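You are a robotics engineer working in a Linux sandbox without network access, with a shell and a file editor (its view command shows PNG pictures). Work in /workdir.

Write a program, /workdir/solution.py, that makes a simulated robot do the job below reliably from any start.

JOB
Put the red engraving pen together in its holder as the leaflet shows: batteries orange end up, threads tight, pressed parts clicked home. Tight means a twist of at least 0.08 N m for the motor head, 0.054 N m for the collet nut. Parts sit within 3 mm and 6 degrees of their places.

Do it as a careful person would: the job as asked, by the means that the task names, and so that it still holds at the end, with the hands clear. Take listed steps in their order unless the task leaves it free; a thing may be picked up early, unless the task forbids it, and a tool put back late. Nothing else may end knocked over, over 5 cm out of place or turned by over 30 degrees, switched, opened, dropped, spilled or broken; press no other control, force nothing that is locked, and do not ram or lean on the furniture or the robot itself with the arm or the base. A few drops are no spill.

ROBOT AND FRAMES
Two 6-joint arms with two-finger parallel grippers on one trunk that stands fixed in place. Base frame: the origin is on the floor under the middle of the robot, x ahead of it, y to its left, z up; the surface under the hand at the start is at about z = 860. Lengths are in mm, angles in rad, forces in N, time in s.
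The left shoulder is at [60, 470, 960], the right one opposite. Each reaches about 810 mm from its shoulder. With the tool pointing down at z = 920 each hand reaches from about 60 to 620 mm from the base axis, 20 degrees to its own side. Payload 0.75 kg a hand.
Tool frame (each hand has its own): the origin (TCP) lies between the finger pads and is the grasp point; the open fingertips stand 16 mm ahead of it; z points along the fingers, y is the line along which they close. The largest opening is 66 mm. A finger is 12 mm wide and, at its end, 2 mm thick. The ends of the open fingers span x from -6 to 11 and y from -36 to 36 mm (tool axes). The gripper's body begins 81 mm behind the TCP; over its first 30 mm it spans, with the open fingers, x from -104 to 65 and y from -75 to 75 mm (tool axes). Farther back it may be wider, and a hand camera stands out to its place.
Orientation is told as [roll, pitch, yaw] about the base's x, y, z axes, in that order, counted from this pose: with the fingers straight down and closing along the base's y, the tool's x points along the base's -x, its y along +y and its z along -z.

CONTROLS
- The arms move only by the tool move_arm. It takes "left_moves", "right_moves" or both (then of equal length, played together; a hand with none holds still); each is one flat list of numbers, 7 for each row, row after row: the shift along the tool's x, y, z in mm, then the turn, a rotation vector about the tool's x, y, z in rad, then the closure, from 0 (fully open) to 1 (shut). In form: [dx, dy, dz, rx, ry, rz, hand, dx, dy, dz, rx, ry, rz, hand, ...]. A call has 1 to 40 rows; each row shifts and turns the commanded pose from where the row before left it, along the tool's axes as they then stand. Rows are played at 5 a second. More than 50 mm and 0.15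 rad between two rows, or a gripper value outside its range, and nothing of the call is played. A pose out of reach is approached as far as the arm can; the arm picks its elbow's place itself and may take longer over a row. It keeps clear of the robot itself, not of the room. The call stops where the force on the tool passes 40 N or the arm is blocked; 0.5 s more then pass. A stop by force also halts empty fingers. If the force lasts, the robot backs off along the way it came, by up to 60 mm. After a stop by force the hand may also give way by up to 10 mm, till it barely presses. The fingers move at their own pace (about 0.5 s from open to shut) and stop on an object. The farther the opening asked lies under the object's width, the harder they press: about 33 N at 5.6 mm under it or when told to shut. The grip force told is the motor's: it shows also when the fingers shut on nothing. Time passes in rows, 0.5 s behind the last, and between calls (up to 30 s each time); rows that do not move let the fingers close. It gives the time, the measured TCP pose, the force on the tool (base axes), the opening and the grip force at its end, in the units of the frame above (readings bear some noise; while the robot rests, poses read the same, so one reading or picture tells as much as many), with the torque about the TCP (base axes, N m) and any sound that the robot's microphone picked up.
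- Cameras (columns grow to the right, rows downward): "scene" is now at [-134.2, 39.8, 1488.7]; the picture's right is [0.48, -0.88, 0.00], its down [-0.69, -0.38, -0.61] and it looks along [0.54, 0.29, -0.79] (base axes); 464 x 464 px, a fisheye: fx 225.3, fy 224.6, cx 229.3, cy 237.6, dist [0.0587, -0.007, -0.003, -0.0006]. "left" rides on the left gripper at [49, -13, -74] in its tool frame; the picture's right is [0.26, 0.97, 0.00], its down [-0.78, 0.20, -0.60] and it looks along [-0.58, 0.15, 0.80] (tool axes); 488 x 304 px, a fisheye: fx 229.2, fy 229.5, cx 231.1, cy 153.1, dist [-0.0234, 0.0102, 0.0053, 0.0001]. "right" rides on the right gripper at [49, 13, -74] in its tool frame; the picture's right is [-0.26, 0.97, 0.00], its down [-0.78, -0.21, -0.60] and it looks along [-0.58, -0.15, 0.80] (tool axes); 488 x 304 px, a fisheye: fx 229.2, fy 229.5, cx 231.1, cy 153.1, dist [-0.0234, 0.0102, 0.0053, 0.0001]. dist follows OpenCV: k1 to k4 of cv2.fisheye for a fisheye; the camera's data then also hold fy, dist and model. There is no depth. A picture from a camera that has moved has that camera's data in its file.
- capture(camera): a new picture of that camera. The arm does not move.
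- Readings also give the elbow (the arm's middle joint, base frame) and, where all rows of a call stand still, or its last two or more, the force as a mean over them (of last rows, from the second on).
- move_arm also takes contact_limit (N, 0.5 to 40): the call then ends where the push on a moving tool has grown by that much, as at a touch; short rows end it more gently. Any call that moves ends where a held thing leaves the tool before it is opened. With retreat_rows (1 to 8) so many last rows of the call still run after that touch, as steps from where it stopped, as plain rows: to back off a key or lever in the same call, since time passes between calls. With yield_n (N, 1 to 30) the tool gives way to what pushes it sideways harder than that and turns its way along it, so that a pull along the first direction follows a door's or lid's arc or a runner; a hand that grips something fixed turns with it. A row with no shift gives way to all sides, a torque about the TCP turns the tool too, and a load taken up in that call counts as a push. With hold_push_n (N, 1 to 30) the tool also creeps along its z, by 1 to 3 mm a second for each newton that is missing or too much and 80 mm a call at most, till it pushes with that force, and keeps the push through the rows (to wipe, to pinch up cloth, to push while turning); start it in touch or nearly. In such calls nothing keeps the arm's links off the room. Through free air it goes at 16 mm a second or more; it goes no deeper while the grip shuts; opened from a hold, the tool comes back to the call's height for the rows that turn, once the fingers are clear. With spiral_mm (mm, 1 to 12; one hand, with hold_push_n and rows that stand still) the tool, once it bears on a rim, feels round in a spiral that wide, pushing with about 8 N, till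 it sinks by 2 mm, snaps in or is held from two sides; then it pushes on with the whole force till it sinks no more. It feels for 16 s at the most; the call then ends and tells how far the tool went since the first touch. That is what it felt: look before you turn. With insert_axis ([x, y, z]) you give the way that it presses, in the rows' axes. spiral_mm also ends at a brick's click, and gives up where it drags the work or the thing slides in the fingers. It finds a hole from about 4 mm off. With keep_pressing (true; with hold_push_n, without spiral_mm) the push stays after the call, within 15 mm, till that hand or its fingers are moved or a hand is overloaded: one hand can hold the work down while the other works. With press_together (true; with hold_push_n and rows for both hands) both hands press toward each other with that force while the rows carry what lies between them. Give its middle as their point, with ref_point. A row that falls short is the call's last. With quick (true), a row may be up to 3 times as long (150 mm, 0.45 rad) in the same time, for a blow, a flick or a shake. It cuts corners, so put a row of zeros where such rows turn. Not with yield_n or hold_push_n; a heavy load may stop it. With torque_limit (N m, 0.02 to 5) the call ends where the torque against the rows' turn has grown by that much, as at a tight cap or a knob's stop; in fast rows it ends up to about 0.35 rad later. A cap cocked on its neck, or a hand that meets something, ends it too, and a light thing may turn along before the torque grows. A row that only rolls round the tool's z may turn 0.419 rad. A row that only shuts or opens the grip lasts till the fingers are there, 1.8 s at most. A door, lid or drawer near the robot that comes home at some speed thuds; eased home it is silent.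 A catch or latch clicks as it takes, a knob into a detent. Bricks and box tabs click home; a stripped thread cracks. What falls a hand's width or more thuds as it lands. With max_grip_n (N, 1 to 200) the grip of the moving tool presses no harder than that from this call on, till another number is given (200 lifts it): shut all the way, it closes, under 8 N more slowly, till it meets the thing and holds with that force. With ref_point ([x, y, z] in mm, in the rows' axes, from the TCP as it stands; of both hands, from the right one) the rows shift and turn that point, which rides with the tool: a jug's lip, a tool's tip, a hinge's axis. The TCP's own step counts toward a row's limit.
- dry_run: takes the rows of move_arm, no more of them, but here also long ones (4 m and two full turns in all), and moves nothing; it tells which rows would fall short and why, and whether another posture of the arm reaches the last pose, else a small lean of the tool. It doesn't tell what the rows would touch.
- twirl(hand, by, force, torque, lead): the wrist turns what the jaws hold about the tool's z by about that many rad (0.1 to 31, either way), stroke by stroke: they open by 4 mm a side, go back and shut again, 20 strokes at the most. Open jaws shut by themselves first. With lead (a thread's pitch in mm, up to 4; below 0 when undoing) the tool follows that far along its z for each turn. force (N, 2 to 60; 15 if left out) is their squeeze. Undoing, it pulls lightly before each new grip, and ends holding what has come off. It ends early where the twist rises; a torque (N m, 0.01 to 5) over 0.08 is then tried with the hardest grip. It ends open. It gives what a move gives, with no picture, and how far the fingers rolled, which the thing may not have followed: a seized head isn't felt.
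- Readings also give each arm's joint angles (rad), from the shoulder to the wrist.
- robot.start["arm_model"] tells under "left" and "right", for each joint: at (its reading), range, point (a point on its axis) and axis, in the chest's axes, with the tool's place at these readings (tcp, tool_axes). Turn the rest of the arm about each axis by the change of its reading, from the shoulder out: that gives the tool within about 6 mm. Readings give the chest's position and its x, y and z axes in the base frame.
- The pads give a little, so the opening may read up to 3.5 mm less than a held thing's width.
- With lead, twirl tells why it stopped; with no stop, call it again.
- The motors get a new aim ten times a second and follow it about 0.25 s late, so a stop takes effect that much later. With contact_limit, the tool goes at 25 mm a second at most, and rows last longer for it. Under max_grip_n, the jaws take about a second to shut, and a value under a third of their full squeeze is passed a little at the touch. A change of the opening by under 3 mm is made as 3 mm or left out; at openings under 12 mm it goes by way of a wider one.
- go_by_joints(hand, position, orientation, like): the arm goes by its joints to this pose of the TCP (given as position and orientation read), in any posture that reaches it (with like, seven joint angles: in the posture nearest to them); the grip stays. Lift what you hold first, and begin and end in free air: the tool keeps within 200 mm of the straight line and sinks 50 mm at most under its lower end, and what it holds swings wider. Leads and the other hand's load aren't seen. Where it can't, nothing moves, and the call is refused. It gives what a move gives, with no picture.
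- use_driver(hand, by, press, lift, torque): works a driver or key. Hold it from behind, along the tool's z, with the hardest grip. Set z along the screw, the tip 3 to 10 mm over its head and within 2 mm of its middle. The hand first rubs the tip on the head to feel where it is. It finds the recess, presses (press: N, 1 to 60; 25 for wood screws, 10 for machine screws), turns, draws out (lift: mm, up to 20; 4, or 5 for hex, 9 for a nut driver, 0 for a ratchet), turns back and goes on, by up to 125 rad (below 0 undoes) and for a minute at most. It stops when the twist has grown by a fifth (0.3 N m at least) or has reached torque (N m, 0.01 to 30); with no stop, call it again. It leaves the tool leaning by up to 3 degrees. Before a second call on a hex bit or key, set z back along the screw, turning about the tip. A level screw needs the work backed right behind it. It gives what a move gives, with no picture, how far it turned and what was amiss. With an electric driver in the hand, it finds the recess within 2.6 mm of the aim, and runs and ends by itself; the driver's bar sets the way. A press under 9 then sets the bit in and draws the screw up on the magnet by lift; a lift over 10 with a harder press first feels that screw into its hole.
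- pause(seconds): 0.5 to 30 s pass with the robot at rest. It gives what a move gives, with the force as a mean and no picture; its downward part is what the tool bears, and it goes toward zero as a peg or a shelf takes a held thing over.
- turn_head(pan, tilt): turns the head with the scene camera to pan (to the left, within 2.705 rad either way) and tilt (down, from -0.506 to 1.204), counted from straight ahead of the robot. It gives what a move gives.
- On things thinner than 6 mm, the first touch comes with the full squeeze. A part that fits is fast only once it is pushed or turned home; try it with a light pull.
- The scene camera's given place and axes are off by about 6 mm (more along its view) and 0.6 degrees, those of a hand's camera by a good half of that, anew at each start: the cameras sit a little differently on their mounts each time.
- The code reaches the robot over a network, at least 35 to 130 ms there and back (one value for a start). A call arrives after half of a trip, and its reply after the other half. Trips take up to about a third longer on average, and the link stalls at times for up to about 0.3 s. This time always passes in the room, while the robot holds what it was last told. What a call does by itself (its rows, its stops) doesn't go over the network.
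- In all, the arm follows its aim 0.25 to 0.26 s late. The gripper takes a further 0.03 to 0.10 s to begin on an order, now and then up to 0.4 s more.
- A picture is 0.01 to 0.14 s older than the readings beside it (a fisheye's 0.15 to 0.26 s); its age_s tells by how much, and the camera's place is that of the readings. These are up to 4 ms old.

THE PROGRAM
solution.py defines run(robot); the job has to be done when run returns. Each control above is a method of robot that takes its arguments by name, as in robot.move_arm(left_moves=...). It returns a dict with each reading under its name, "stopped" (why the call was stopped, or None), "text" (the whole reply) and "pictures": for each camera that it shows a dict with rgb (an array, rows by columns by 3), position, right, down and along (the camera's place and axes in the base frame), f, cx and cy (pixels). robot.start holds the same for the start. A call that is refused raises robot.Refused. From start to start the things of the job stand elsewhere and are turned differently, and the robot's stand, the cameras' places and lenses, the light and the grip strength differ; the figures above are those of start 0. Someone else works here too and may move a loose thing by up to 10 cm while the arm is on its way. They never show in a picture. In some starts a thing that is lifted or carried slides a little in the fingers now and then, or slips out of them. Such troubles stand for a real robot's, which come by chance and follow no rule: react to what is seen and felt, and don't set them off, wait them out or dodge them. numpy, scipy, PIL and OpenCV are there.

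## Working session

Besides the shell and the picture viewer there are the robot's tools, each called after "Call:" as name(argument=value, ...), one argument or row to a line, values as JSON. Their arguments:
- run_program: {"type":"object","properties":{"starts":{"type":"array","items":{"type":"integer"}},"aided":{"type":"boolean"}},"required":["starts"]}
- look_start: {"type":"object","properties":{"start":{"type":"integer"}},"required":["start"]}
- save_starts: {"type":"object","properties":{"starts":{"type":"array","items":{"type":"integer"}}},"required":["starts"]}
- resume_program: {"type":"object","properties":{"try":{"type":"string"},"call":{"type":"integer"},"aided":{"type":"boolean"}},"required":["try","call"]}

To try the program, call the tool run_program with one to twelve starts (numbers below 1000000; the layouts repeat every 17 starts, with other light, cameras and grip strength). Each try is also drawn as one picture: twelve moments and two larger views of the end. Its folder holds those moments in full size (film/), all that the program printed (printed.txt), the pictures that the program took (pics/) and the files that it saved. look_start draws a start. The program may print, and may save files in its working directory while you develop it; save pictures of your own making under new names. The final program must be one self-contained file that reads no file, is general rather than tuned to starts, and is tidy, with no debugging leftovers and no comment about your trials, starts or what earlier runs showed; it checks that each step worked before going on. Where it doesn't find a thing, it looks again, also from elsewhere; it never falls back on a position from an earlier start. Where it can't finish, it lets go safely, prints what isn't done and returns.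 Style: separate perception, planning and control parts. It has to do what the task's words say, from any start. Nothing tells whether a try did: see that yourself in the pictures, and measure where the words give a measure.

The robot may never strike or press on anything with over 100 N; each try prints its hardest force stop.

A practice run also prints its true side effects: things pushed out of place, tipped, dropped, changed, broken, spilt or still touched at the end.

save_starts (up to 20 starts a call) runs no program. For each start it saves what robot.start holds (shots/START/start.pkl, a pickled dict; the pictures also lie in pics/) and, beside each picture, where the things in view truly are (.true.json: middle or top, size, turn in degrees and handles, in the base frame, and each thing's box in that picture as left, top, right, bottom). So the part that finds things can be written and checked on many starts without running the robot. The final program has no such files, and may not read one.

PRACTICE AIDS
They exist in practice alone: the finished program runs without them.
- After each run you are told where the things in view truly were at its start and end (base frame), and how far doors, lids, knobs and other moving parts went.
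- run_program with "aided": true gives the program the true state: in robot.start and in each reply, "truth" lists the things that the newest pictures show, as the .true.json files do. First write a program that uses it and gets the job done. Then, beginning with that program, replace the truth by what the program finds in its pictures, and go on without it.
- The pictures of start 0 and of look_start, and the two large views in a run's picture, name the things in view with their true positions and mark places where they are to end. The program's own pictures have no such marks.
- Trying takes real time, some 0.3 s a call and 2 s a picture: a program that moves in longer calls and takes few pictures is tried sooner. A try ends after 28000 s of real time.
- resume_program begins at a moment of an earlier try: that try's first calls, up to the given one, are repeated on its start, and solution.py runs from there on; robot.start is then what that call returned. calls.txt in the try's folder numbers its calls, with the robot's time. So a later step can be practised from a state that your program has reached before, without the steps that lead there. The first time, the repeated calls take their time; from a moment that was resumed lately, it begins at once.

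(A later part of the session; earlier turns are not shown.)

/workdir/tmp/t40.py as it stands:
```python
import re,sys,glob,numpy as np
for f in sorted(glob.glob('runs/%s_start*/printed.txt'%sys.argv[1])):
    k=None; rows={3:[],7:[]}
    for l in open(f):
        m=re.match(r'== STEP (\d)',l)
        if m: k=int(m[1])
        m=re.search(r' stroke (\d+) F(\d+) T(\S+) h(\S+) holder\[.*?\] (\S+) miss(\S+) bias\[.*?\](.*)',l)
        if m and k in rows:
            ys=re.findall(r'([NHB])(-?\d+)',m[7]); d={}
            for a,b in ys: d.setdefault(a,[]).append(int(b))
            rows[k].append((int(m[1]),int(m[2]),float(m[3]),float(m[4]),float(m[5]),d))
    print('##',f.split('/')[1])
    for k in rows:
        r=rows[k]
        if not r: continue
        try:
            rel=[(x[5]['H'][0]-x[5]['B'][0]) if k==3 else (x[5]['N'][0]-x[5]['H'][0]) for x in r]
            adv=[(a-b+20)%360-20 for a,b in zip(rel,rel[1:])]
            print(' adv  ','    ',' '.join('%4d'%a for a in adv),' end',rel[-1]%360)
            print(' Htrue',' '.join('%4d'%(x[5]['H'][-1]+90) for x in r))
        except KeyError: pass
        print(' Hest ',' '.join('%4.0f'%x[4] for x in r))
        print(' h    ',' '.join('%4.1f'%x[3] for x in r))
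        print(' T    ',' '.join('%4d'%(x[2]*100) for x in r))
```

Call:
run_program(
  starts=[100,101,102,103,104,105,106,107,108,109,110,111],
  aided=true,
)

```text
start 100: the program ran to its end; ended at 1167 s after 759 calls; force stops 0; side effects: none; picture: runs/058_start100/film.png
truly, at the start (base frame, mm): battery barrel middle [483.0, 84.0, 917.0], turned -90.0 degrees; battery middle [483.0, 139.0, 891.0], turned -90.0 degrees; battery middle [428.0, 139.0, 891.0], turned -90.0 degrees; rubber grip sleeve middle [351.0, -168.0, 883.0], turned -92.0 degrees; motor head middle [480.0, -102.0, 902.0], turned -90.0 degrees; nose ring middle [375.0, 45.0, 873.0], turned -90.0 degrees; collet nut middle [371.0, 102.0, 877.0], turned -90.0 degrees; clear guard cap middle [313.0, -177.0, 870.0], turned -117.0 degrees; pen parts board middle [435.0, -10.0, 872.0], turned -90.0 degrees; assembly holder middle [455.0, -10.0, 890.0], turned -90.0 degrees; polishing cloth middle [435.0, 296.0, 861.0], its own corners [[336.0, 403.0, 861.0], [325.0, 209.0, 861.0], [522.0, 196.0, 862.0], [533.0, 390.0, 862.0]], 100% lying open; engraving pen leaflet middle [425.0, -461.0, 993.0], turned -86.0 degrees; heart stencil middle [630.0, -185.0, 860.0], turned -94.0 degrees; leaf stencil middle [630.0, 85.0, 860.0], turned -92.0 degrees; silver polish tin lid middle [605.0, 300.0, 879.0], turned -90.0 degrees; star stencil middle [635.0, -320.0, 860.0], turned -87.0 degrees
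truly, at the end (base frame, mm): battery barrel middle [455.0, -9.0, 929.0], turned 165.0 degrees; rubber grip sleeve middle [455.0, -9.0, 997.0], turned -23.0 degrees; motor head middle [455.0, -9.0, 1000.0], turned -63.0 degrees; nose ring middle [455.0, -9.0, 1016.0], turned -102.0 degrees; collet nut middle [455.0, -9.0, 1029.0], turned -121.0 degrees; clear guard cap middle [455.0, -9.0, 1043.0], turned -142.0 degrees; engraving pen leaflet middle [425.0, -461.0, 993.0], turned -86.0 degrees; polishing cloth middle [435.0, 296.0, 861.0], its own corners [[336.0, 403.0, 861.0], [325.0, 209.0, 861.0], [522.0, 196.0, 862.0], [533.0, 390.0, 862.0]], 100% lying open; assembly holder middle [455.0, -9.0, 890.0], turned -102.0 degrees; pen parts board middle [435.0, -10.0, 872.0], turned -90.0 degrees; silver polish tin lid middle [605.0, 300.0, 879.0], turned -90.0 degrees; silver polish tin middle [605.0, 300.0, 870.0], turned -90.0 degrees
truly, parts that move: top left drawer unit drawer slides from 0 (shut) to 475 (open) mm: 0 at the start, 0 to 0 on the way, 0 at the end; second left drawer unit drawer slides from 0 (shut) to 475 (open) mm: 0 at the start, 0 to 0 on the way, 0 at the end

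start 101: the program ran to its end; ended at 1260 s after 720 calls; force stops 0; side effects: none; picture: runs/058_start101/film.png
truly, at the start (base frame, mm): battery barrel middle [433.0, 84.0, 917.0], turned -90.0 degrees; battery middle [433.0, 139.0, 891.0], turned -90.0 degrees; battery middle [378.0, 139.0, 891.0], turned -90.0 degrees; rubber grip sleeve middle [268.0, -189.0, 872.0], turned 106.0 degrees; motor head middle [430.0, -102.0, 902.0], turned -90.0 degrees; nose ring middle [325.0, 45.0, 873.0], turned -90.0 degrees; collet nut middle [321.0, 102.0, 877.0], turned -90.0 degrees; clear guard cap middle [302.0, -141.0, 879.0], turned -89.0 degrees; pen parts board middle [385.0, -10.0, 872.0], turned -90.0 degrees; assembly holder middle [405.0, -10.0, 890.0], turned -90.0 degrees; engraving pen leaflet middle [387.0, -430.0, 993.0], turned -91.0 degrees; polishing cloth middle [385.0, 296.0, 861.0], its own corners [[286.0, 403.0, 861.0], [275.0, 209.0, 861.0], [472.0, 196.0, 862.0], [483.0, 390.0, 862.0]], 100% lying open; heart stencil middle [580.0, -185.0, 860.0], turned -94.0 degrees; leaf stencil middle [580.0, 85.0, 860.0], turned -92.0 degrees; diamond stencil middle [585.0, -50.0, 860.0], turned -88.0 degrees; star stencil middle [585.0, -320.0, 860.0], turned -87.0 degrees
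truly, at the end (base frame, mm): battery barrel middle [405.0, -10.0, 929.0], turned 176.0 degrees; rubber grip sleeve middle [406.0, -10.0, 997.0], turned -107.0 degrees; motor head middle [405.0, -10.0, 1000.0], turned -66.0 degrees; nose ring middle [405.0, -10.0, 1016.0], turned -101.0 degrees; yellow-banded burr middle [405.0, -10.0, 1041.0], turned -92.0 degrees; collet nut middle [405.0, -10.0, 1029.0], turned -81.0 degrees; clear guard cap middle [325.0, -83.0, 879.0], turned 6.0 degrees; assembly holder middle [405.0, -10.0, 890.0], turned -91.0 degrees; pen parts board middle [385.0, -10.0, 872.0], turned -90.0 degrees; engraving pen leaflet middle [387.0, -430.0, 993.0], turned -91.0 degrees; diamond stencil middle [585.0, -50.0, 860.0], turned -88.0 degrees; leaf stencil middle [580.0, 85.0, 860.0], turned -92.0 degrees; heart stencil middle [580.0, -185.0, 860.0], turned -94.0 degrees; air plant middle [741.0, -51.0, 1011.0], turned -90.0 degrees; top left drawer unit drawer middle [503.0, 85.0, 744.0], slid to 0.0 (shut 0.0, open 475.0); polishing cloth middle [385.0, 296.0, 861.0], its own corners [[286.0, 403.0, 861.0], [275.0, 209.0, 861.0], [472.0, 196.0, 862.0], [483.0, 390.0, 862.0]], 100% lying open
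truly, parts that move: top left drawer unit drawer slides from 0 (shut) to 475 (open) mm: 0 at the start, 0 to 0 on the way, 0 at the end; second left drawer unit drawer slides from 0 (shut) to 475 (open) mm: 0 at the start, 0 to 0 on the way, 0 at the end

start 102: the program ran to its end; ended at 1179 s after 742 calls; force stops 0; side effects: none; picture: runs/058_start102/film.png
truly, at the start (base frame, mm): battery barrel middle [383.0, 134.0, 917.0], turned -90.0 degrees; battery middle [383.0, 189.0, 891.0], turned -90.0 degrees; battery middle [328.0, 189.0, 891.0], turned -90.0 degrees; rubber grip sleeve middle [441.0, -130.0, 874.0], turned 178.0 degrees; motor head middle [380.0, -52.0, 902.0], turned -90.0 degrees; nose ring middle [275.0, 95.0, 873.0], turned -90.0 degrees; yellow-banded burr middle [295.0, -52.0, 893.0], turned -90.0 degrees; collet nut middle [271.0, 152.0, 877.0], turned -90.0 degrees; clear guard cap middle [248.0, -95.0, 879.0], turned -172.0 degrees; pen parts board middle [335.0, 40.0, 872.0], turned -90.0 degrees; assembly holder middle [355.0, 40.0, 890.0], turned -90.0 degrees; polishing cloth middle [335.0, 346.0, 861.0], its own corners [[236.0, 453.0, 861.0], [225.0, 259.0, 861.0], [422.0, 246.0, 862.0], [433.0, 440.0, 862.0]], 100% lying open; engraving pen leaflet middle [320.0, -372.0, 993.0], turned -91.0 degrees; leaf stencil middle [530.0, 135.0, 860.0], turned -92.0 degrees; silver polish tin lid middle [505.0, 350.0, 879.0], turned -90.0 degrees; silver polish tin middle [505.0, 350.0, 870.0], turned -90.0 degrees
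truly, at the end (base frame, mm): battery barrel middle [355.0, 40.0, 929.0], turned -95.0 degrees; rubber grip sleeve middle [355.0, 40.0, 997.0], turned -47.0 degrees; motor head middle [355.0, 40.0, 1000.0], turned -45.0 degrees; nose ring middle [355.0, 40.0, 1016.0], turned -88.0 degrees; yellow-banded burr middle [355.0, 40.0, 1041.0], turned -106.0 degrees; collet nut middle [355.0, 40.0, 1029.0], turned -78.0 degrees; clear guard cap middle [355.0, 40.0, 1043.0], turned 172.0 degrees; engraving pen leaflet middle [323.0, -368.0, 993.0], turned -93.0 degrees; polishing cloth middle [335.0, 346.0, 861.0], its own corners [[236.0, 453.0, 861.0], [225.0, 259.0, 861.0], [422.0, 246.0, 862.0], [433.0, 440.0, 862.0]], 100% lying open; pen parts board middle [335.0, 40.0, 872.0], turned -90.0 degrees; silver polish tin lid middle [505.0, 350.0, 879.0], turned -90.0 degrees; assembly holder middle [355.0, 40.0, 890.0], turned -93.0 degrees; star stencil middle [535.0, -270.0, 860.0], turned -87.0 degrees; slate coaster middle [518.0, -440.0, 862.0], turned -92.0 degrees; heart stencil middle [530.0, -135.0, 860.0], turned -94.0 degrees; leaf stencil middle [530.0, 135.0, 860.0], turned -92.0 degrees
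truly, parts that move: top left drawer unit drawer slides from 0 (shut) to 475 (open) mm: 0 at the start, 0 to 0 on the way, 0 at the end; second left drawer unit drawer slides from 0 (shut) to 475 (open) mm: 0 at the start, 0 to 0 on the way, 0 at the end

start 103: the program ran to its end; ended at 1411 s after 890 calls; force stops 0; side effects: none; picture: runs/058_start103/film.png
truly, at the start (base frame, mm): battery barrel middle [483.0, 84.0, 917.0], turned -90.0 degrees; battery middle [483.0, 139.0, 891.0], turned -90.0 degrees; battery middle [428.0, 139.0, 891.0], turned -90.0 degrees; rubber grip sleeve middle [438.0, -166.0, 883.0], turned 30.0 degrees; motor head middle [480.0, -102.0, 902.0], turned -90.0 degrees; nose ring middle [375.0, 45.0, 873.0], turned -90.0 degrees; collet nut middle [371.0, 102.0, 877.0], turned -90.0 degrees; clear guard cap middle [322.0, -226.0, 870.0], turned 78.0 degrees; pen parts board middle [435.0, -10.0, 872.0], turned -90.0 degrees; assembly holder middle [455.0, -10.0, 890.0], turned -90.0 degrees; polishing cloth middle [435.0, 296.0, 861.0], its own corners [[336.0, 403.0, 861.0], [325.0, 209.0, 861.0], [522.0, 196.0, 862.0], [533.0, 390.0, 862.0]], 100% lying open; engraving pen leaflet middle [443.0, -425.0, 993.0], turned -90.0 degrees; leaf stencil middle [630.0, 85.0, 860.0], turned -92.0 degrees; heart stencil middle [630.0, -185.0, 860.0], turned -94.0 degrees; diamond stencil middle [635.0, -50.0, 860.0], turned -88.0 degrees; silver polish tin lid middle [605.0, 300.0, 879.0], turned -90.0 degrees
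truly, at the end (base frame, mm): battery barrel middle [455.0, -10.0, 929.0], turned -93.0 degrees; rubber grip sleeve middle [455.0, -10.0, 997.0], turned 107.0 degrees; motor head middle [455.0, -10.0, 1000.0], turned -53.0 degrees; nose ring middle [455.0, -10.0, 1016.0], turned -62.0 degrees; collet nut middle [455.0, -10.0, 1029.0], turned -120.0 degrees; clear guard cap middle [455.0, -10.0, 1043.0], turned -152.0 degrees; engraving pen leaflet middle [443.0, -425.0, 993.0], turned -90.0 degrees; polishing cloth middle [435.0, 296.0, 861.0], its own corners [[336.0, 403.0, 861.0], [325.0, 209.0, 861.0], [522.0, 196.0, 862.0], [533.0, 390.0, 862.0]], 100% lying open; assembly holder middle [455.0, -10.0, 890.0], turned -91.0 degrees; silver polish tin lid middle [605.0, 300.0, 879.0], turned -90.0 degrees; pen parts board middle [435.0, -10.0, 872.0], turned -90.0 degrees; silver polish tin middle [605.0, 300.0, 870.0], turned -90.0 degrees
truly, parts that move: top left drawer unit drawer slides from 0 (shut) to 475 (open) mm: 0 at the start, 0 to 0 on the way, 0 at the end; second left drawer unit drawer slides from 0 (shut) to 475 (open) mm: 0 at the start, 0 to 0 on the way, 0 at the end; left counter cupboard door turns from 0 (shut) to 108 (open) degrees: 0 at the start, 0 to 0 on the way, 0 at the end

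start 104: the program ran to its end; ended at 1239 s after 750 calls; force stops 0; side effects: none; picture: runs/058_start104/film.png
truly, at the start (base frame, mm): battery barrel middle [383.0, 84.0, 917.0], turned -90.0 degrees; battery middle [383.0, 139.0, 891.0], turned -90.0 degrees; battery middle [328.0, 139.0, 891.0], turned -90.0 degrees; rubber grip sleeve middle [358.0, -163.0, 883.0], turned 168.0 degrees; motor head middle [380.0, -102.0, 902.0], turned -90.0 degrees; nose ring middle [275.0, 45.0, 873.0], turned -90.0 degrees; yellow-banded burr middle [295.0, -102.0, 893.0], turned -90.0 degrees; collet nut middle [271.0, 102.0, 877.0], turned -90.0 degrees; clear guard cap middle [214.0, -155.0, 870.0], turned -163.0 degrees; pen parts board middle [335.0, -10.0, 872.0], turned -90.0 degrees; assembly holder middle [355.0, -10.0, 890.0], turned -90.0 degrees; polishing cloth middle [335.0, 296.0, 861.0], its own corners [[236.0, 403.0, 861.0], [225.0, 209.0, 861.0], [422.0, 196.0, 862.0], [433.0, 390.0, 862.0]], 100% lying open; leaf stencil middle [530.0, 85.0, 860.0], turned -92.0 degrees; engraving pen leaflet middle [343.0, -415.0, 993.0], turned -89.0 degrees; heart stencil middle [530.0, -185.0, 860.0], turned -94.0 degrees; diamond stencil middle [535.0, -50.0, 860.0], turned -88.0 degrees
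truly, at the end (base frame, mm): battery barrel middle [355.0, -10.0, 929.0], turned -93.0 degrees; rubber grip sleeve middle [355.0, -11.0, 997.0], turned -128.0 degrees; motor head middle [355.0, -10.0, 1000.0], turned -43.0 degrees; nose ring middle [355.0, -10.0, 1016.0], turned -89.0 degrees; yellow-banded burr middle [355.0, -10.0, 1041.0], turned -101.0 degrees; collet nut middle [355.0, -10.0, 1029.0], turned -111.0 degrees; clear guard cap middle [355.0, -10.0, 1043.0], turned 5.0 degrees; engraving pen leaflet middle [343.0, -415.0, 993.0], turned -89.0 degrees; polishing cloth middle [335.0, 296.0, 861.0], its own corners [[236.0, 403.0, 861.0], [225.0, 209.0, 861.0], [422.0, 196.0, 862.0], [433.0, 390.0, 862.0]], 100% lying open; silver polish tin lid middle [505.0, 300.0, 879.0], turned -90.0 degrees; pen parts board middle [335.0, -10.0, 872.0], turned -90.0 degrees; star stencil middle [535.0, -320.0, 860.0], turned -87.0 degrees; assembly holder middle [355.0, -10.0, 890.0], turned -90.0 degrees; heart stencil middle [530.0, -185.0, 860.0], turned -94.0 degrees; slate coaster middle [518.0, -490.0, 862.0], turned -92.0 degrees; leaf stencil middle [530.0, 85.0, 860.0], turned -92.0 degrees
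truly, parts that move: top left drawer unit drawer slides from 0 (shut) to 475 (open) mm: 0 at the start, 0 to 0 on the way, 0 at the end; second left drawer unit drawer slides from 0 (shut) to 475 (open) mm: 0 at the start, 0 to 0 on the way, 0 at the end

start 105: the program ran to its end; ended at 1290 s after 846 calls; force stops 0; side effects: none; picture: runs/058_start105/film.png
truly, at the start (base frame, mm): battery barrel middle [483.0, 134.0, 917.0], turned -90.0 degrees; battery middle [483.0, 189.0, 891.0], turned -90.0 degrees; battery middle [428.0, 189.0, 891.0], turned -90.0 degrees; rubber grip sleeve middle [357.0, -128.0, 883.0], turned 121.0 degrees; motor head middle [480.0, -52.0, 902.0], turned -90.0 degrees; nose ring middle [375.0, 95.0, 873.0], turned -90.0 degrees; collet nut middle [371.0, 152.0, 877.0], turned -90.0 degrees; clear guard cap middle [443.0, -98.0, 879.0], turned 99.0 degrees; assembly holder middle [455.0, 40.0, 890.0], turned -90.0 degrees; pen parts board middle [435.0, 40.0, 872.0], turned -90.0 degrees; polishing cloth middle [435.0, 346.0, 861.0], its own corners [[336.0, 453.0, 861.0], [325.0, 259.0, 861.0], [522.0, 246.0, 862.0], [533.0, 440.0, 862.0]], 100% lying open; engraving pen leaflet middle [449.0, -411.0, 993.0], turned -90.0 degrees; heart stencil middle [630.0, -135.0, 860.0], turned -94.0 degrees; diamond stencil middle [635.0, 0.0, 860.0], turned -88.0 degrees; leaf stencil middle [630.0, 135.0, 860.0], turned -92.0 degrees
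truly, at the end (base frame, mm): battery barrel middle [456.0, 41.0, 929.0], turned 174.0 degrees; rubber grip sleeve middle [457.0, 40.0, 997.0], turned 124.0 degrees; motor head middle [456.0, 41.0, 1000.0], turned -68.0 degrees; nose ring middle [456.0, 41.0, 1016.0], turned -106.0 degrees; yellow-banded burr middle [456.0, 41.0, 1041.0], turned -108.0 degrees; collet nut middle [456.0, 41.0, 1029.0], turned -118.0 degrees; clear guard cap middle [456.0, 41.0, 1043.0], turned -133.0 degrees; engraving pen leaflet middle [449.0, -411.0, 993.0], turned -90.0 degrees; polishing cloth middle [435.0, 346.0, 861.0], its own corners [[336.0, 453.0, 861.0], [325.0, 259.0, 861.0], [522.0, 246.0, 862.0], [533.0, 440.0, 862.0]], 100% lying open; pen parts board middle [435.0, 40.0, 872.0], turned -90.0 degrees; assembly holder middle [456.0, 41.0, 890.0], turned -94.0 degrees; silver polish tin lid middle [605.0, 350.0, 879.0], turned -90.0 degrees; silver polish tin middle [605.0, 350.0, 870.0], turned -90.0 degrees
truly, parts that move: top left drawer unit drawer slides from 0 (shut) to 475 (open) mm: 0 at the start, 0 to 0 on the way, 0 at the end; second left drawer unit drawer slides from 0 (shut) to 475 (open) mm: 0 at the start, 0 to 0 on the way, 0 at the end

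start 106: the program ran to its end; ended at 1068 s after 688 calls; force stops 0; side effects: none; picture: runs/058_start106/film.png
truly, at the start (base frame, mm): battery barrel middle [383.0, 34.0, 917.0], turned -90.0 degrees; battery middle [383.0, 89.0, 891.0], turned -90.0 degrees; battery middle [328.0, 89.0, 891.0], turned -90.0 degrees; rubber grip sleeve middle [454.0, -198.0, 874.0], turned 161.0 degrees; motor head middle [380.0, -152.0, 902.0], turned -90.0 degrees; nose ring middle [275.0, -5.0, 873.0], turned -90.0 degrees; yellow-banded burr middle [295.0, -152.0, 893.0], turned -90.0 degrees; collet nut middle [271.0, 52.0, 877.0], turned -90.0 degrees; clear guard cap middle [205.0, -236.0, 869.0], turned 58.0 degrees; pen parts board middle [335.0, -60.0, 872.0], turned -90.0 degrees; assembly holder middle [355.0, -60.0, 890.0], turned -90.0 degrees; engraving pen leaflet middle [335.0, -470.0, 993.0], turned -93.0 degrees; polishing cloth middle [335.0, 246.0, 861.0], its own corners [[236.0, 353.0, 861.0], [225.0, 159.0, 861.0], [422.0, 146.0, 862.0], [433.0, 340.0, 862.0]], 100% lying open; heart stencil middle [530.0, -235.0, 860.0], turned -94.0 degrees; star stencil middle [535.0, -370.0, 860.0], turned -87.0 degrees; leaf stencil middle [530.0, 35.0, 860.0], turned -92.0 degrees
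truly, at the end (base frame, mm): battery barrel middle [354.0, -59.0, 929.0], turned -94.0 degrees; rubber grip sleeve middle [354.0, -59.0, 997.0], turned -109.0 degrees; motor head middle [354.0, -59.0, 1000.0], turned -54.0 degrees; nose ring middle [354.0, -59.0, 1016.0], turned -83.0 degrees; yellow-banded burr middle [354.0, -59.0, 1041.0], turned -107.0 degrees; collet nut middle [354.0, -59.0, 1029.0], turned -94.0 degrees; clear guard cap middle [354.0, -59.0, 1043.0], turned 132.0 degrees; engraving pen leaflet middle [335.0, -470.0, 993.0], turned -93.0 degrees; polishing cloth middle [335.0, 246.0, 861.0], its own corners [[236.0, 353.0, 861.0], [225.0, 159.0, 861.0], [422.0, 146.0, 862.0], [433.0, 340.0, 862.0]], 100% lying open; assembly holder middle [354.0, -59.0, 890.0], turned -93.0 degrees; silver polish tin lid middle [505.0, 250.0, 879.0], turned -90.0 degrees; pen parts board middle [335.0, -60.0, 872.0], turned -90.0 degrees; silver polish tin middle [505.0, 250.0, 870.0], turned -90.0 degrees; heart stencil middle [530.0, -235.0, 860.0], turned -94.0 degrees; star stencil middle [535.0, -370.0, 860.0], turned -87.0 degrees; slate coaster middle [518.0, -540.0, 862.0], turned -92.0 degrees
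truly, parts that move: top left drawer unit drawer slides from 0 (shut) to 475 (open) mm: 0 at the start, 0 to 0 on the way, 0 at the end; second left drawer unit drawer slides from 0 (shut) to 475 (open) mm: 0 at the start, 0 to 0 on the way, 0 at the end

start 107: the program ran to its end; ended at 1166 s after 709 calls; force stops 0; side effects: none; picture: runs/058_start107/film.png
truly, at the start (base frame, mm): battery barrel middle [483.0, -16.0, 917.0], turned -90.0 degrees; battery middle [483.0, 39.0, 891.0], turned -90.0 degrees; battery middle [428.0, 39.0, 891.0], turned -90.0 degrees; rubber grip sleeve middle [459.0, -286.0, 883.0], turned 96.0 degrees; motor head middle [480.0, -202.0, 902.0], turned -90.0 degrees; nose ring middle [375.0, -55.0, 873.0], turned -90.0 degrees; collet nut middle [371.0, 2.0, 877.0], turned -90.0 degrees; clear guard cap middle [372.0, -244.0, 879.0], turned 178.0 degrees; assembly holder middle [455.0, -110.0, 890.0], turned -90.0 degrees; engraving pen leaflet middle [443.0, -559.0, 993.0], turned -91.0 degrees; pen parts board middle [435.0, -110.0, 872.0], turned -90.0 degrees; polishing cloth middle [435.0, 196.0, 861.0], its own corners [[336.0, 303.0, 861.0], [325.0, 109.0, 861.0], [522.0, 96.0, 862.0], [533.0, 290.0, 862.0]], 100% lying open; heart stencil middle [630.0, -285.0, 860.0], turned -94.0 degrees
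truly, at the end (base frame, mm): battery barrel middle [455.0, -110.0, 929.0], turned 177.0 degrees; rubber grip sleeve middle [455.0, -110.0, 997.0], turned -157.0 degrees; motor head middle [455.0, -110.0, 1000.0], turned -60.0 degrees; nose ring middle [455.0, -110.0, 1016.0], turned -104.0 degrees; yellow-banded burr middle [455.0, -110.0, 1041.0], turned -42.0 degrees; collet nut middle [455.0, -110.0, 1029.0], turned -91.0 degrees; clear guard cap middle [455.0, -110.0, 1043.0], turned -138.0 degrees; polishing cloth middle [435.0, 196.0, 861.0], its own corners [[336.0, 303.0, 861.0], [325.0, 109.0, 861.0], [522.0, 96.0, 862.0], [533.0, 290.0, 862.0]], 100% lying open; engraving pen leaflet middle [443.0, -559.0, 993.0], turned -91.0 degrees; assembly holder middle [455.0, -110.0, 890.0], turned -91.0 degrees; pen parts board middle [435.0, -110.0, 872.0], turned -90.0 degrees
truly, parts that move: top left drawer unit drawer slides from 0 (shut) to 475 (open) mm: 0 at the start, 0 to 0 on the way, 0 at the end; second left drawer unit drawer slides from 0 (shut) to 475 (open) mm: 0 at the start, 0 to 0 on the way, 0 at the end

start 108: the program ran to its end; ended at 1107 s after 707 calls; force stops 0; side effects: none; picture: runs/058_start108/film.png
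truly, at the start (base frame, mm): battery barrel middle [383.0, 34.0, 917.0], turned -90.0 degrees; battery middle [383.0, 89.0, 891.0], turned -90.0 degrees; battery middle [328.0, 89.0, 891.0], turned -90.0 degrees; rubber grip sleeve middle [338.0, -229.0, 883.0], turned 145.0 degrees; motor head middle [380.0, -152.0, 902.0], turned -90.0 degrees; nose ring middle [275.0, -5.0, 873.0], turned -90.0 degrees; yellow-banded burr middle [295.0, -152.0, 893.0], turned -90.0 degrees; collet nut middle [271.0, 52.0, 877.0], turned -90.0 degrees; clear guard cap middle [223.0, -217.0, 870.0], turned 92.0 degrees; pen parts board middle [335.0, -60.0, 872.0], turned -90.0 degrees; assembly holder middle [355.0, -60.0, 890.0], turned -90.0 degrees; polishing cloth middle [335.0, 246.0, 861.0], its own corners [[236.0, 353.0, 861.0], [225.0, 159.0, 861.0], [422.0, 146.0, 862.0], [433.0, 340.0, 862.0]], 100% lying open; leaf stencil middle [530.0, 35.0, 860.0], turned -92.0 degrees; engraving pen leaflet middle [324.0, -506.0, 993.0], turned -91.0 degrees; silver polish tin lid middle [505.0, 250.0, 879.0], turned -90.0 degrees; silver polish tin middle [505.0, 250.0, 870.0], turned -90.0 degrees
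truly, at the end (base frame, mm): battery barrel middle [355.0, -60.0, 929.0], turned -93.0 degrees; rubber grip sleeve middle [355.0, -60.0, 997.0], turned -126.0 degrees; motor head middle [355.0, -60.0, 1000.0], turned -44.0 degrees; nose ring middle [355.0, -60.0, 1016.0], turned -82.0 degrees; yellow-banded burr middle [355.0, -60.0, 1041.0], turned -103.0 degrees; collet nut middle [355.0, -60.0, 1029.0], turned -96.0 degrees; clear guard cap middle [355.0, -60.0, 1043.0], turned -119.0 degrees; polishing cloth middle [335.0, 246.0, 861.0], its own corners [[236.0, 353.0, 861.0], [225.0, 159.0, 861.0], [422.0, 146.0, 862.0], [433.0, 340.0, 862.0]], 100% lying open; engraving pen leaflet middle [324.0, -506.0, 993.0], turned -91.0 degrees; silver polish tin lid middle [505.0, 250.0, 879.0], turned -90.0 degrees; assembly holder middle [355.0, -60.0, 890.0], turned -91.0 degrees; silver polish tin middle [505.0, 250.0, 870.0], turned -90.0 degrees; pen parts board middle [335.0, -60.0, 872.0], turned -90.0 degrees; heart stencil middle [530.0, -235.0, 860.0], turned -94.0 degrees; star stencil middle [535.0, -370.0, 860.0], turned -87.0 degrees; slate coaster middle [518.0, -540.0, 862.0], turned -92.0 degrees
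truly, parts that move: top left drawer unit drawer slides from 0 (shut) to 475 (open) mm: 0 at the start, 0 to 0 on the way, 0 at the end; second left drawer unit drawer slides from 0 (shut) to 475 (open) mm: 0 at the start, 0 to 0 on the way, 0 at the end

start 109: the program ran to its end; ended at 1129 s after 688 calls; force stops 0; side effects: none; picture: runs/058_start109/film.png
truly, at the start (base frame, mm): battery barrel middle [433.0, 134.0, 917.0], turned -90.0 degrees; battery middle [433.0, 189.0, 891.0], turned -90.0 degrees; battery middle [378.0, 189.0, 891.0], turned -90.0 degrees; rubber grip sleeve middle [430.0, -113.0, 883.0], turned -90.0 degrees; motor head middle [430.0, -52.0, 902.0], turned -90.0 degrees; nose ring middle [325.0, 95.0, 873.0], turned -90.0 degrees; yellow-banded burr middle [345.0, -52.0, 893.0], turned -90.0 degrees; collet nut middle [321.0, 152.0, 877.0], turned -90.0 degrees; clear guard cap middle [268.0, -131.0, 870.0], turned 79.0 degrees; pen parts board middle [385.0, 40.0, 872.0], turned -90.0 degrees; assembly holder middle [405.0, 40.0, 890.0], turned -90.0 degrees; polishing cloth middle [385.0, 346.0, 861.0], its own corners [[286.0, 453.0, 861.0], [275.0, 259.0, 861.0], [472.0, 246.0, 862.0], [483.0, 440.0, 862.0]], 100% lying open; leaf stencil middle [580.0, 135.0, 860.0], turned -92.0 degrees; silver polish tin lid middle [555.0, 350.0, 879.0], turned -90.0 degrees; silver polish tin middle [555.0, 350.0, 870.0], turned -90.0 degrees; engraving pen leaflet middle [397.0, -396.0, 993.0], turned -88.0 degrees
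truly, at the end (base frame, mm): battery barrel middle [408.0, 41.0, 929.0], turned -106.0 degrees; rubber grip sleeve middle [408.0, 41.0, 997.0], turned -106.0 degrees; motor head middle [408.0, 41.0, 1000.0], turned -68.0 degrees; nose ring middle [408.0, 41.0, 1016.0], turned -87.0 degrees; collet nut middle [408.0, 41.0, 1029.0], turned -122.0 degrees; clear guard cap middle [408.0, 41.0, 1043.0], turned -123.0 degrees; engraving pen leaflet middle [397.0, -396.0, 993.0], turned -88.0 degrees; polishing cloth middle [385.0, 346.0, 861.0], its own corners [[286.0, 453.0, 861.0], [275.0, 259.0, 861.0], [472.0, 246.0, 862.0], [483.0, 440.0, 862.0]], 100% lying open; pen parts board middle [385.0, 40.0, 872.0], turned -90.0 degrees; assembly holder middle [408.0, 41.0, 890.0], turned -103.0 degrees; silver polish tin lid middle [555.0, 350.0, 879.0], turned -90.0 degrees; silver polish tin middle [555.0, 350.0, 870.0], turned -90.0 degrees; star stencil middle [585.0, -270.0, 860.0], turned -87.0 degrees; slate coaster middle [568.0, -440.0, 862.0], turned -92.0 degrees
truly, parts that move: top left drawer unit drawer slides from 0 (shut) to 475 (open) mm: 0 at the start, 0 to 0 on the way, 0 at the end; second left drawer unit drawer slides from 0 (shut) to 475 (open) mm: 0 at the start, 0 to 0 on the way, 0 at the end

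start 110: the program ran to its end; ended at 1168 s after 701 calls; force stops 0; side effects: none; picture: runs/058_start110/film.png
truly, at the start (base frame, mm): battery barrel middle [483.0, 34.0, 917.0], turned -90.0 degrees; battery middle [483.0, 89.0, 891.0], turned -90.0 degrees; battery middle [428.0, 89.0, 891.0], turned -90.0 degrees; rubber grip sleeve middle [403.0, -260.0, 873.0], turned 178.0 degrees; motor head middle [480.0, -152.0, 902.0], turned -90.0 degrees; nose ring middle [375.0, -5.0, 873.0], turned -90.0 degrees; collet nut middle [371.0, 52.0, 877.0], turned -90.0 degrees; clear guard cap middle [325.0, -193.0, 874.0], turned -140.0 degrees; engraving pen leaflet middle [448.0, -496.0, 993.0], turned -90.0 degrees; pen parts board middle [435.0, -60.0, 872.0], turned -90.0 degrees; assembly holder middle [455.0, -60.0, 890.0], turned -90.0 degrees; polishing cloth middle [435.0, 246.0, 861.0], its own corners [[336.0, 353.0, 861.0], [325.0, 159.0, 861.0], [522.0, 146.0, 862.0], [533.0, 340.0, 862.0]], 100% lying open; heart stencil middle [630.0, -235.0, 860.0], turned -94.0 degrees; star stencil middle [635.0, -370.0, 860.0], turned -87.0 degrees; diamond stencil middle [635.0, -100.0, 860.0], turned -88.0 degrees; leaf stencil middle [630.0, 35.0, 860.0], turned -92.0 degrees
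truly, at the end (base frame, mm): battery barrel middle [455.0, -61.0, 929.0], turned 173.0 degrees; rubber grip sleeve middle [455.0, -61.0, 997.0], turned 122.0 degrees; motor head middle [455.0, -61.0, 1000.0], turned -55.0 degrees; nose ring middle [455.0, -61.0, 1016.0], turned -86.0 degrees; yellow-banded burr middle [455.0, -61.0, 1041.0], turned -46.0 degrees; collet nut middle [455.0, -61.0, 1029.0], turned -109.0 degrees; clear guard cap middle [455.0, -61.0, 1043.0], turned -100.0 degrees; polishing cloth middle [435.0, 246.0, 861.0], its own corners [[336.0, 353.0, 861.0], [325.0, 159.0, 861.0], [522.0, 146.0, 862.0], [533.0, 340.0, 862.0]], 100% lying open; engraving pen leaflet middle [448.0, -496.0, 993.0], turned -90.0 degrees; assembly holder middle [455.0, -61.0, 890.0], turned -94.0 degrees; pen parts board middle [435.0, -60.0, 872.0], turned -90.0 degrees; silver polish tin lid middle [605.0, 250.0, 879.0], turned -90.0 degrees; silver polish tin middle [605.0, 250.0, 870.0], turned -90.0 degrees
truly, parts that move: top left drawer unit drawer slides from 0 (shut) to 475 (open) mm: 0 at the start, 0 to 0 on the way, 0 at the end; second left drawer unit drawer slides from 0 (shut) to 475 (open) mm: 0 at the start, 0 to 0 on the way, 0 at the end

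start 111: the program ran to its end; ended at 1033 s after 680 calls; force stops 0; side effects: none; picture: runs/058_start111/film.png
truly, at the start (base frame, mm): battery barrel middle [433.0, 34.0, 917.0], turned -90.0 degrees; battery middle [433.0, 89.0, 891.0], turned -90.0 degrees; battery middle [378.0, 89.0, 891.0], turned -90.0 degrees; rubber grip sleeve middle [355.0, -260.0, 872.0], turned 2.0 degrees; motor head middle [430.0, -152.0, 902.0], turned -90.0 degrees; nose ring middle [325.0, -5.0, 873.0], turned -90.0 degrees; yellow-banded burr middle [345.0, -152.0, 893.0], turned -90.0 degrees; collet nut middle [321.0, 52.0, 877.0], turned -90.0 degrees; clear guard cap middle [307.0, -208.0, 878.0], turned -94.0 degrees; pen parts board middle [385.0, -60.0, 872.0], turned -90.0 degrees; assembly holder middle [405.0, -60.0, 890.0], turned -90.0 degrees; polishing cloth middle [385.0, 246.0, 861.0], its own corners [[286.0, 353.0, 861.0], [275.0, 159.0, 861.0], [472.0, 146.0, 862.0], [483.0, 340.0, 862.0]], 100% lying open; engraving pen leaflet middle [382.0, -516.0, 993.0], turned -85.0 degrees; leaf stencil middle [580.0, 35.0, 860.0], turned -92.0 degrees; silver polish tin lid middle [555.0, 250.0, 879.0], turned -90.0 degrees; heart stencil middle [580.0, -235.0, 860.0], turned -94.0 degrees
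truly, at the end (base frame, mm): battery barrel middle [405.0, -60.0, 929.0], turned 177.0 degrees; rubber grip sleeve middle [405.0, -60.0, 997.0], turned -52.0 degrees; motor head middle [405.0, -60.0, 1000.0], turned -64.0 degrees; nose ring middle [405.0, -60.0, 1016.0], turned -100.0 degrees; yellow-banded burr middle [405.0, -60.0, 1041.0], turned -39.0 degrees; collet nut middle [405.0, -60.0, 1029.0], turned -91.0 degrees; clear guard cap middle [405.0, -60.0, 1043.0], turned -116.0 degrees; polishing cloth middle [385.0, 246.0, 861.0], its own corners [[286.0, 353.0, 861.0], [275.0, 159.0, 861.0], [472.0, 146.0, 862.0], [483.0, 340.0, 862.0]], 100% lying open; engraving pen leaflet middle [382.0, -516.0, 993.0], turned -85.0 degrees; assembly holder middle [405.0, -60.0, 890.0], turned -91.0 degrees; pen parts board middle [385.0, -60.0, 872.0], turned -90.0 degrees; silver polish tin lid middle [555.0, 250.0, 879.0], turned -90.0 degrees; silver polish tin middle [555.0, 250.0, 870.0], turned -90.0 degrees; heart stencil middle [580.0, -235.0, 860.0], turned -94.0 degrees; star stencil middle [585.0, -370.0, 860.0], turned -87.0 degrees
truly, parts that move: top left drawer unit drawer slides from 0 (shut) to 475 (open) mm: 0 at the start, 0 to 0 on the way, 0 at the end; second left drawer unit drawer slides from 0 (shut) to 475 (open) mm: 0 at the start, 0 to 0 on the way, 0 at the end
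```

```bash
cd /workdir; for s in 100 101 102 103 104 105 106 107 108 109 110 111; do echo "#### $s"; ./pt 58_$s; done 2>&1 | cut -c1-200
```

```text
#### 100
  s3:  TROUBLE 215 watch the motor head has shifted in the fingers
  s8:  TROUBLE 679 put_on the cap is held with its shut end down
  s8:  TROUBLE 704 align a pose is out of the right arm's reach
  snaps 5 6 8, refused 4, END calls 755 t=1167 real 1680
#### 101
  s: 73-73 glance NO VIEW (40, 15, 165)
  s: 73-73 glance NO VIEW (0, 15, 165)
  s: 73-73 glance NO VIEW (0, 15, 165)
  s: 73-73 glance NO VIEW (np.float64(-29.63073037335577), 20, 150)
  s: 73-73 glance NO VIEW (np.float64(73.76990676949589), 20, 150)
  s0: 82-86 take_stock STOCK missed ['holder'] faint ['holder']
  s8:  TROUBLE 719 grasp no hand can take the cap where it is
  s8:  TROUBLE 719 grasp no hand can take the cap where it is
  s8:  TROUBLE 719 grasp no hand can take the cap where it is
  s8:  TROUBLE 719 grasp no hand can take the cap where it is
  s8:  TROUBLE 719 grasp no hand can take the cap where it is
  s8:  TROUBLE 719 grasp no hand can take the cap where it is
  s8:  TROUBLE 719 grasp no hand can take the cap where it is
  s8:  TROUBLE 719 grasp no hand can take the cap where it is
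  s8:  TROUBLE 719 grasp no hand can take the cap where it is
  s8:  TROUBLE 719 grasp no hand can take the cap where it is
  s8:  if LIMIT[0]<0: raise RuntimeError('too many troubles')
  s8: RuntimeError: too many troubles
  snaps 5 6, refused 1, END calls 719 t=1260 real 1800
#### 102
  s8:  TROUBLE 667 put_on the cap is held with its shut end down
  snaps 5 6 8, refused 1, END calls 741 t=1179 real 1742
#### 103
  s5:  TROUBLE 387 approach the nose ring is not where it was
  s8:  TROUBLE 818 watch the cap has shifted in the fingers
  s8:  TROUBLE 847 watch the cap has shifted in the fingers
  snaps 5 6 8, refused 0, END calls 890 t=1410 real 1881
#### 104
  s1:  TROUBLE 107 approach the fingers do not get around the first battery
  s4:  TROUBLE 364 approach the sleeve is not where it was
  snaps 5 6 8, refused 2, END calls 748 t=1239 real 1778
#### 105
  s1: 90-117 take_stock STOCK missed ['cap'] faint [] cpu21
  snaps 5 6 8, refused 4, END calls 842 t=1290 real 1828
#### 106
  snaps 5 6 8, refused 2, END calls 686 t=1068 real 1584
#### 107
  snaps 5 6 8, refused 1, END calls 708 t=1166 real 1631
#### 108
  snaps 5 6 8, refused 2, END calls 705 t=1107 real 1655
#### 109
  snaps 5 6 8, refused 0, END calls 688 t=1129 real 1614
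#### 110
  snaps 5 6 8, refused 1, END calls 700 t=1168 real 1634
#### 111
  s0: 38-42 take_stock STOCK missed ['burr'] faint ['burr']
  snaps 5 6 8, refused 1, END calls 679 t=1033 real 1487
```

```bash
cd /workdir && python tmp/t40.py 058 | grep -E "^##|adv|Htrue" | cut -c1-130; ./pr 58_101 170 | sed -n '/STEP 8/,$p' | head -70
```

```text
## 058_start100
 adv         100   97   99  100   99   99  101   98   99   81    3    1    7  end 132
 Htrue    0    0    0    0    0    0    0    0    0    0    0    0    0   -6
 adv          96   98   99   99  102   92   96   98  100   99    4    0    0    0  end 301
 Htrue   -6   -6   -6   -6   -6   -6   -6   -6   -6   -6   -6   -6   -6   -6  -12
## 058_start101
 adv         101   97  100   98   99  100   98  100   98   77    2    1    0    0    0   13   -1    0  end 119
 Htrue    0    0    0    0    0    0    0    0    0    0    0    0    0    0    0    0    0    0   -1
 adv          91   90   89   90   90   90   91   90   90   89   86    3    0   -1  end 345
 Htrue   -1   -1   -1   -1   -1   -1   -1   -1   -1   -1   -1   -1   -1   -1   -1
## 058_start102
 adv         100   97  100   99  100   98  100   99   98   77    2    0   12    1   -1  end 50
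 Htrue    0    0    0    0    0    0    0    0    0    0    0    0    0   -1   -2   -3
 adv          90   90   90   90   90   90   90   90   90   90   85    1    1   -1  end 327
 Htrue   -3   -3   -3   -3   -3   -3   -3   -3   -3   -3   -3   -3   -3   -3   -3
## 058_start103
 adv         100   98   94  101   98   99   98   99   98   84    6    0   11   -1    1  end 39
 Htrue    0    0    0    0    0    0    0    0    0    0    0    0    0    0    0   -1
 adv          73   70   78   71   75   75   72   76   75   72   78   77   71   44    0    0    0  end 293
 Htrue   -1   -1   -1   -1   -1   -1   -1   -1   -1   -1   -1   -1   -1   -1   -1   -1   -1   -1
## 058_start104
 adv         101   98   98   97  101   98   99   99   93   84    4    0    0   13   -1    0  end 50
 Htrue    0    0    0    0    0    0    0    0    0    0    0    0    0    0    0    0    0
 adv         101   93   90   90   90   91   89   91   89   90   69    0    0    0  end 292
 Htrue    0    0    0    0    0    0    0    0    0    0    0    0    0    0    0
## 058_start105
 adv         102   98  100   99   99  100  100   98  100   73    6    0   10    0    0  end 119
 Htrue    0    0    0    0    0    0    0    0    0    0    0    0    0    0   -1   -1
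 adv          89   92   90   90   88   92   90   90   90   89   85   -1    0    1    0  end 309
 Htrue   -1   -1   -1   -1   -1   -1   -1   -1   -1   -1   -1   -1   -1   -1   -1   -4
## 058_start106
 adv          99   96  100   97  100   99  101   98  100   83    2    0    6    1   -1  end 41
 Htrue    0    0    0    0    0    0    0    0    0    0    0    0    0   -2   -2   -3
 adv         104  100   98   97  102  101   98   97   96   82    6    0    0  end 319
 Htrue   -3   -3   -3   -3   -3   -3   -3   -3   -3   -3   -3   -3   -3   -3
## 058_start107
 adv         100   99  101   98   99   98  101   99   99   77    3    1   11    0    0  end 123
 Htrue    0    0    0    0    0    0    0    0    0    0    0    0    0    0    0   -1
 adv         101  102   92   91   90   90   89   90   90   90   57    0    0    0  end 330
 Htrue   -1   -1   -1   -1   -1   -1   -1   -1   -1   -1   -1   -1   -1   -1   -1
## 058_start108
 adv          96   99   98  100  100  100   98  100   97   75    1    0   14    0    0  end 49
 Htrue    0    0    0    0    0    0    0    0    0    0    0    0    0    0    0    0
 adv          99   92   89   92   88   91   94   99  102  105   27   -1    1  end 308
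 Htrue    0    0    0    0    0    0   -1   -1   -1   -1   -1   -1   -1   -1
## 058_start109
 adv         100   98   99   98  100   98  100   97  100   86    2    0    7    0  end 38
 Htrue    0    0    0    0    0    0    0    0    0    0    0    0    0   -2   -5
 adv          96   98   99  102  101   97   98   99  101   93    0    0    0    0  end 306
 Htrue   -5   -5   -5   -5   -5   -5   -5   -5   -5   -5   -5   -5   -5   -5  -13
## 058_start110
 adv          97  101   98  102   98  100   97  100   99   75    2    0    1   10    0  end 132
 Htrue    0    0    0    0    0    0    0    0    0    0    0    0    0    0   -2   -4
 adv          95   98  100  100  101   92   91   90   90   89   37    0    0    0  end 306
 Htrue   -4   -4   -4   -4   -4   -4   -4   -4   -4   -4   -4   -4   -4   -4   -4
## 058_start111
 adv          99   99  100   97  101   99  100   99  100   78    1    0   13   -1    0  end 119
 Htrue    0    0    0    0    0    0    0    0    0    0    0    0    0    0    0   -1
 adv          99   92   95   97  100  104   97   91   89   91   22    0    0  end 333
 Htrue   -1   -1   -1   -1   -1   -1   -1   -1   -1   -1   -1   -1   -1   -1
== STEP 8 cap call 719 t=1260 real 1795
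 TROUBLE 719 grasp no hand can take the cap where it is
 TROUBLE 719 grasp no hand can take the cap where it is
 TROUBLE 719 grasp no hand can take the cap where it is
 TROUBLE 719 grasp no hand can take the cap where it is
 TROUBLE 719 grasp no hand can take the cap where it is
 TROUBLE 719 grasp no hand can take the cap where it is
 TROUBLE 719 grasp no hand can take the cap where it is
 TROUBLE 719 grasp no hand can take the cap where it is
 TROUBLE 719 grasp no hand can take the cap where it is
 TROUBLE 719 grasp no hand can take the cap where it is
Traceback (most recent call last):
 File "solution.py", line 2157, in run
 try: main(REC)
 ~~~~^^^^^
 File "solution.py", line 2153, in main
 def main(robot): _run(robot)
 ~~~~^^^^^^^
 File "solution.py", line 2054, in run
 job.do(left[0])
 ~~~~~~^^^^^^^^^
 File "solution.py", line 2100, in g
 try: r=f(*a,**k)
 ~^^^^^^^^
 File "solution.py", line 1802, in do
 self.recover(part, step, base, isinstance(trouble, BadGrip))
 ~~~~~~~~~~~~^^^^^^^^^^^^^^^^^^^^^^^^^^^^^^^^^^^^^^^^^^^^^^^^
 File "solution.py", line 2099, in g
 state=before(*a,**k) if before else None; n0=REC.n if REC else 0; t0=time.process_time()
 ~~~~~~^^^^^^^^
 File "solution.py", line 2149, in _rec
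 if LIMIT[0]<0: raise RuntimeError('too many troubles')
 ^^^^^^^^^^^^^^^^^^^^^^^^^^^^^^^^^^^^^^^
RuntimeError: too many troubles

END calls 719 t=1260 real 1800
 
```

```bash
cd /workdir && ./pr 58_101 170 | sed -n '1,/STEP 0/p' | head -60
```

```text
0-0 find_furniture [393.6 -15. ] [398.5 -433.7] cpu8
1-3 glance l ok 0.61 d261 t15 h-53 cpu3
3-5 glance l ok 0.56 d222 t25 h-73
5-7 glance l ok 0.60 d221 t25 h-27
7-9 glance l ok 0.61 d268 t16 h-60
9-11 glance l ok 0.60 d228 t25 h-91
12-14 glance r ok 0.63 d262 t15 h56 cpu3
14-16 glance r ok 0.62 d220 t35 h24
16-18 glance r ok 0.64 d217 t6 h71
18-21 glance r ok 0.56 d258 t5 h47
21-23 glance r ok 0.56 d222 t25 h11
23-23 find sleeve 0.28 edge 0.24 rel[-117. -177.8 12.9] t90 h-168 cpu10
23-25 glance r ok 0.51 d163 t6 h8
25-27 glance r ok 0.52 d162 t4 h110
27-27 find sleeve 0.44 edge 0.63 rel[-116.9 -177.8 12.8] t90 h-165
27-27 find cap 0.22 edge 0.21 rel[-84.7 -130.2 19. ] t90 h96 cpu16
27-29 glance r ok 0.41 d168 t15 h13
29-31 glance r ok 0.46 d163 t15 h63
31-31 find cap 0.00 edge 0.18 rel[-84.7 -130.2 19. ] t90 h96
31-34 glance l ok 0.58 d267 t15 h-64
34-36 glance l ok 0.57 d225 t26 h-46
36-39 glance r ok 0.58 d267 t5 h31
39-41 glance r ok 0.58 d219 t25 h11
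41-41 find cap 0.13 edge 0.25 rel[-78.1 217.3 10. ] t90 h-12 cpu21
41-43 glance l unlocked 0.10 d192 t15 h-84
43-45 glance l unlocked 0.18 d190 t15 h-8
45-45 find cap 0.00 edge 0.09 rel[-78.1 217.3 10. ] t90 h-12
45-47 glance l ok 0.58 d254 t5 h-35
47-49 glance l ok 0.54 d222 t25 h-14
49-52 glance r ok 0.68 d267 t16 h61
52-54 glance r ok 0.68 d228 t24 h33
54-54 find cap 0.10 edge 0.17 rel[152.6 -22.1 10. ] t90 h96 cpu26
54-56 glance r unlocked 0.09 d212 t15 h9
56-59 glance r ok 0.38 d192 t15 h40
59-59 find cap 0.08 edge 0.14 rel[165.1 -11.9 13.4] t91 h177
59-63 glance l ok 0.56 d308 t6 h-52
63-65 glance l ok 0.60 d261 t25 h-17
65-68 glance r ok 0.65 d265 t5 h44
68-70 glance r ok 0.63 d226 t15 h16
70-70 find cap 0.12 edge 0.18 rel[150.7 -279.6 10. ] t90 h96 cpu28
70-73 glance r unlocked 0.04 d263 t24 h-59
73-73 glance NO VIEW (40, 15, 165)
73-73 glance NO VIEW (0, 15, 165)
73-73 glance NO VIEW (0, 15, 165)
73-73 find cap 0.12 edge 0.15 rel[155.1 -288.1 9.7] t90 h93
73-73 glance NO VIEW (np.float64(-29.63073037335577), 20, 150)
73-73 glance NO VIEW (np.float64(73.76990676949589), 20, 150)
73-73 orient 0.33 h-88 t90
73-75 glance l ok 0.55 d266 t5 h-63
75-77 glance l ok 0.39 d221 t25 h-36
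77-80 glance r ok 0.64 d253 t5 h59
80-82 glance r ok 0.56 d225 t25 h35
82-82 find cap 0.09 edge 0.15 rel[155.2 -67.1 10. ] t90 h96 cpu30
== STEP 0 barrel call 82 t=228 real 602
```

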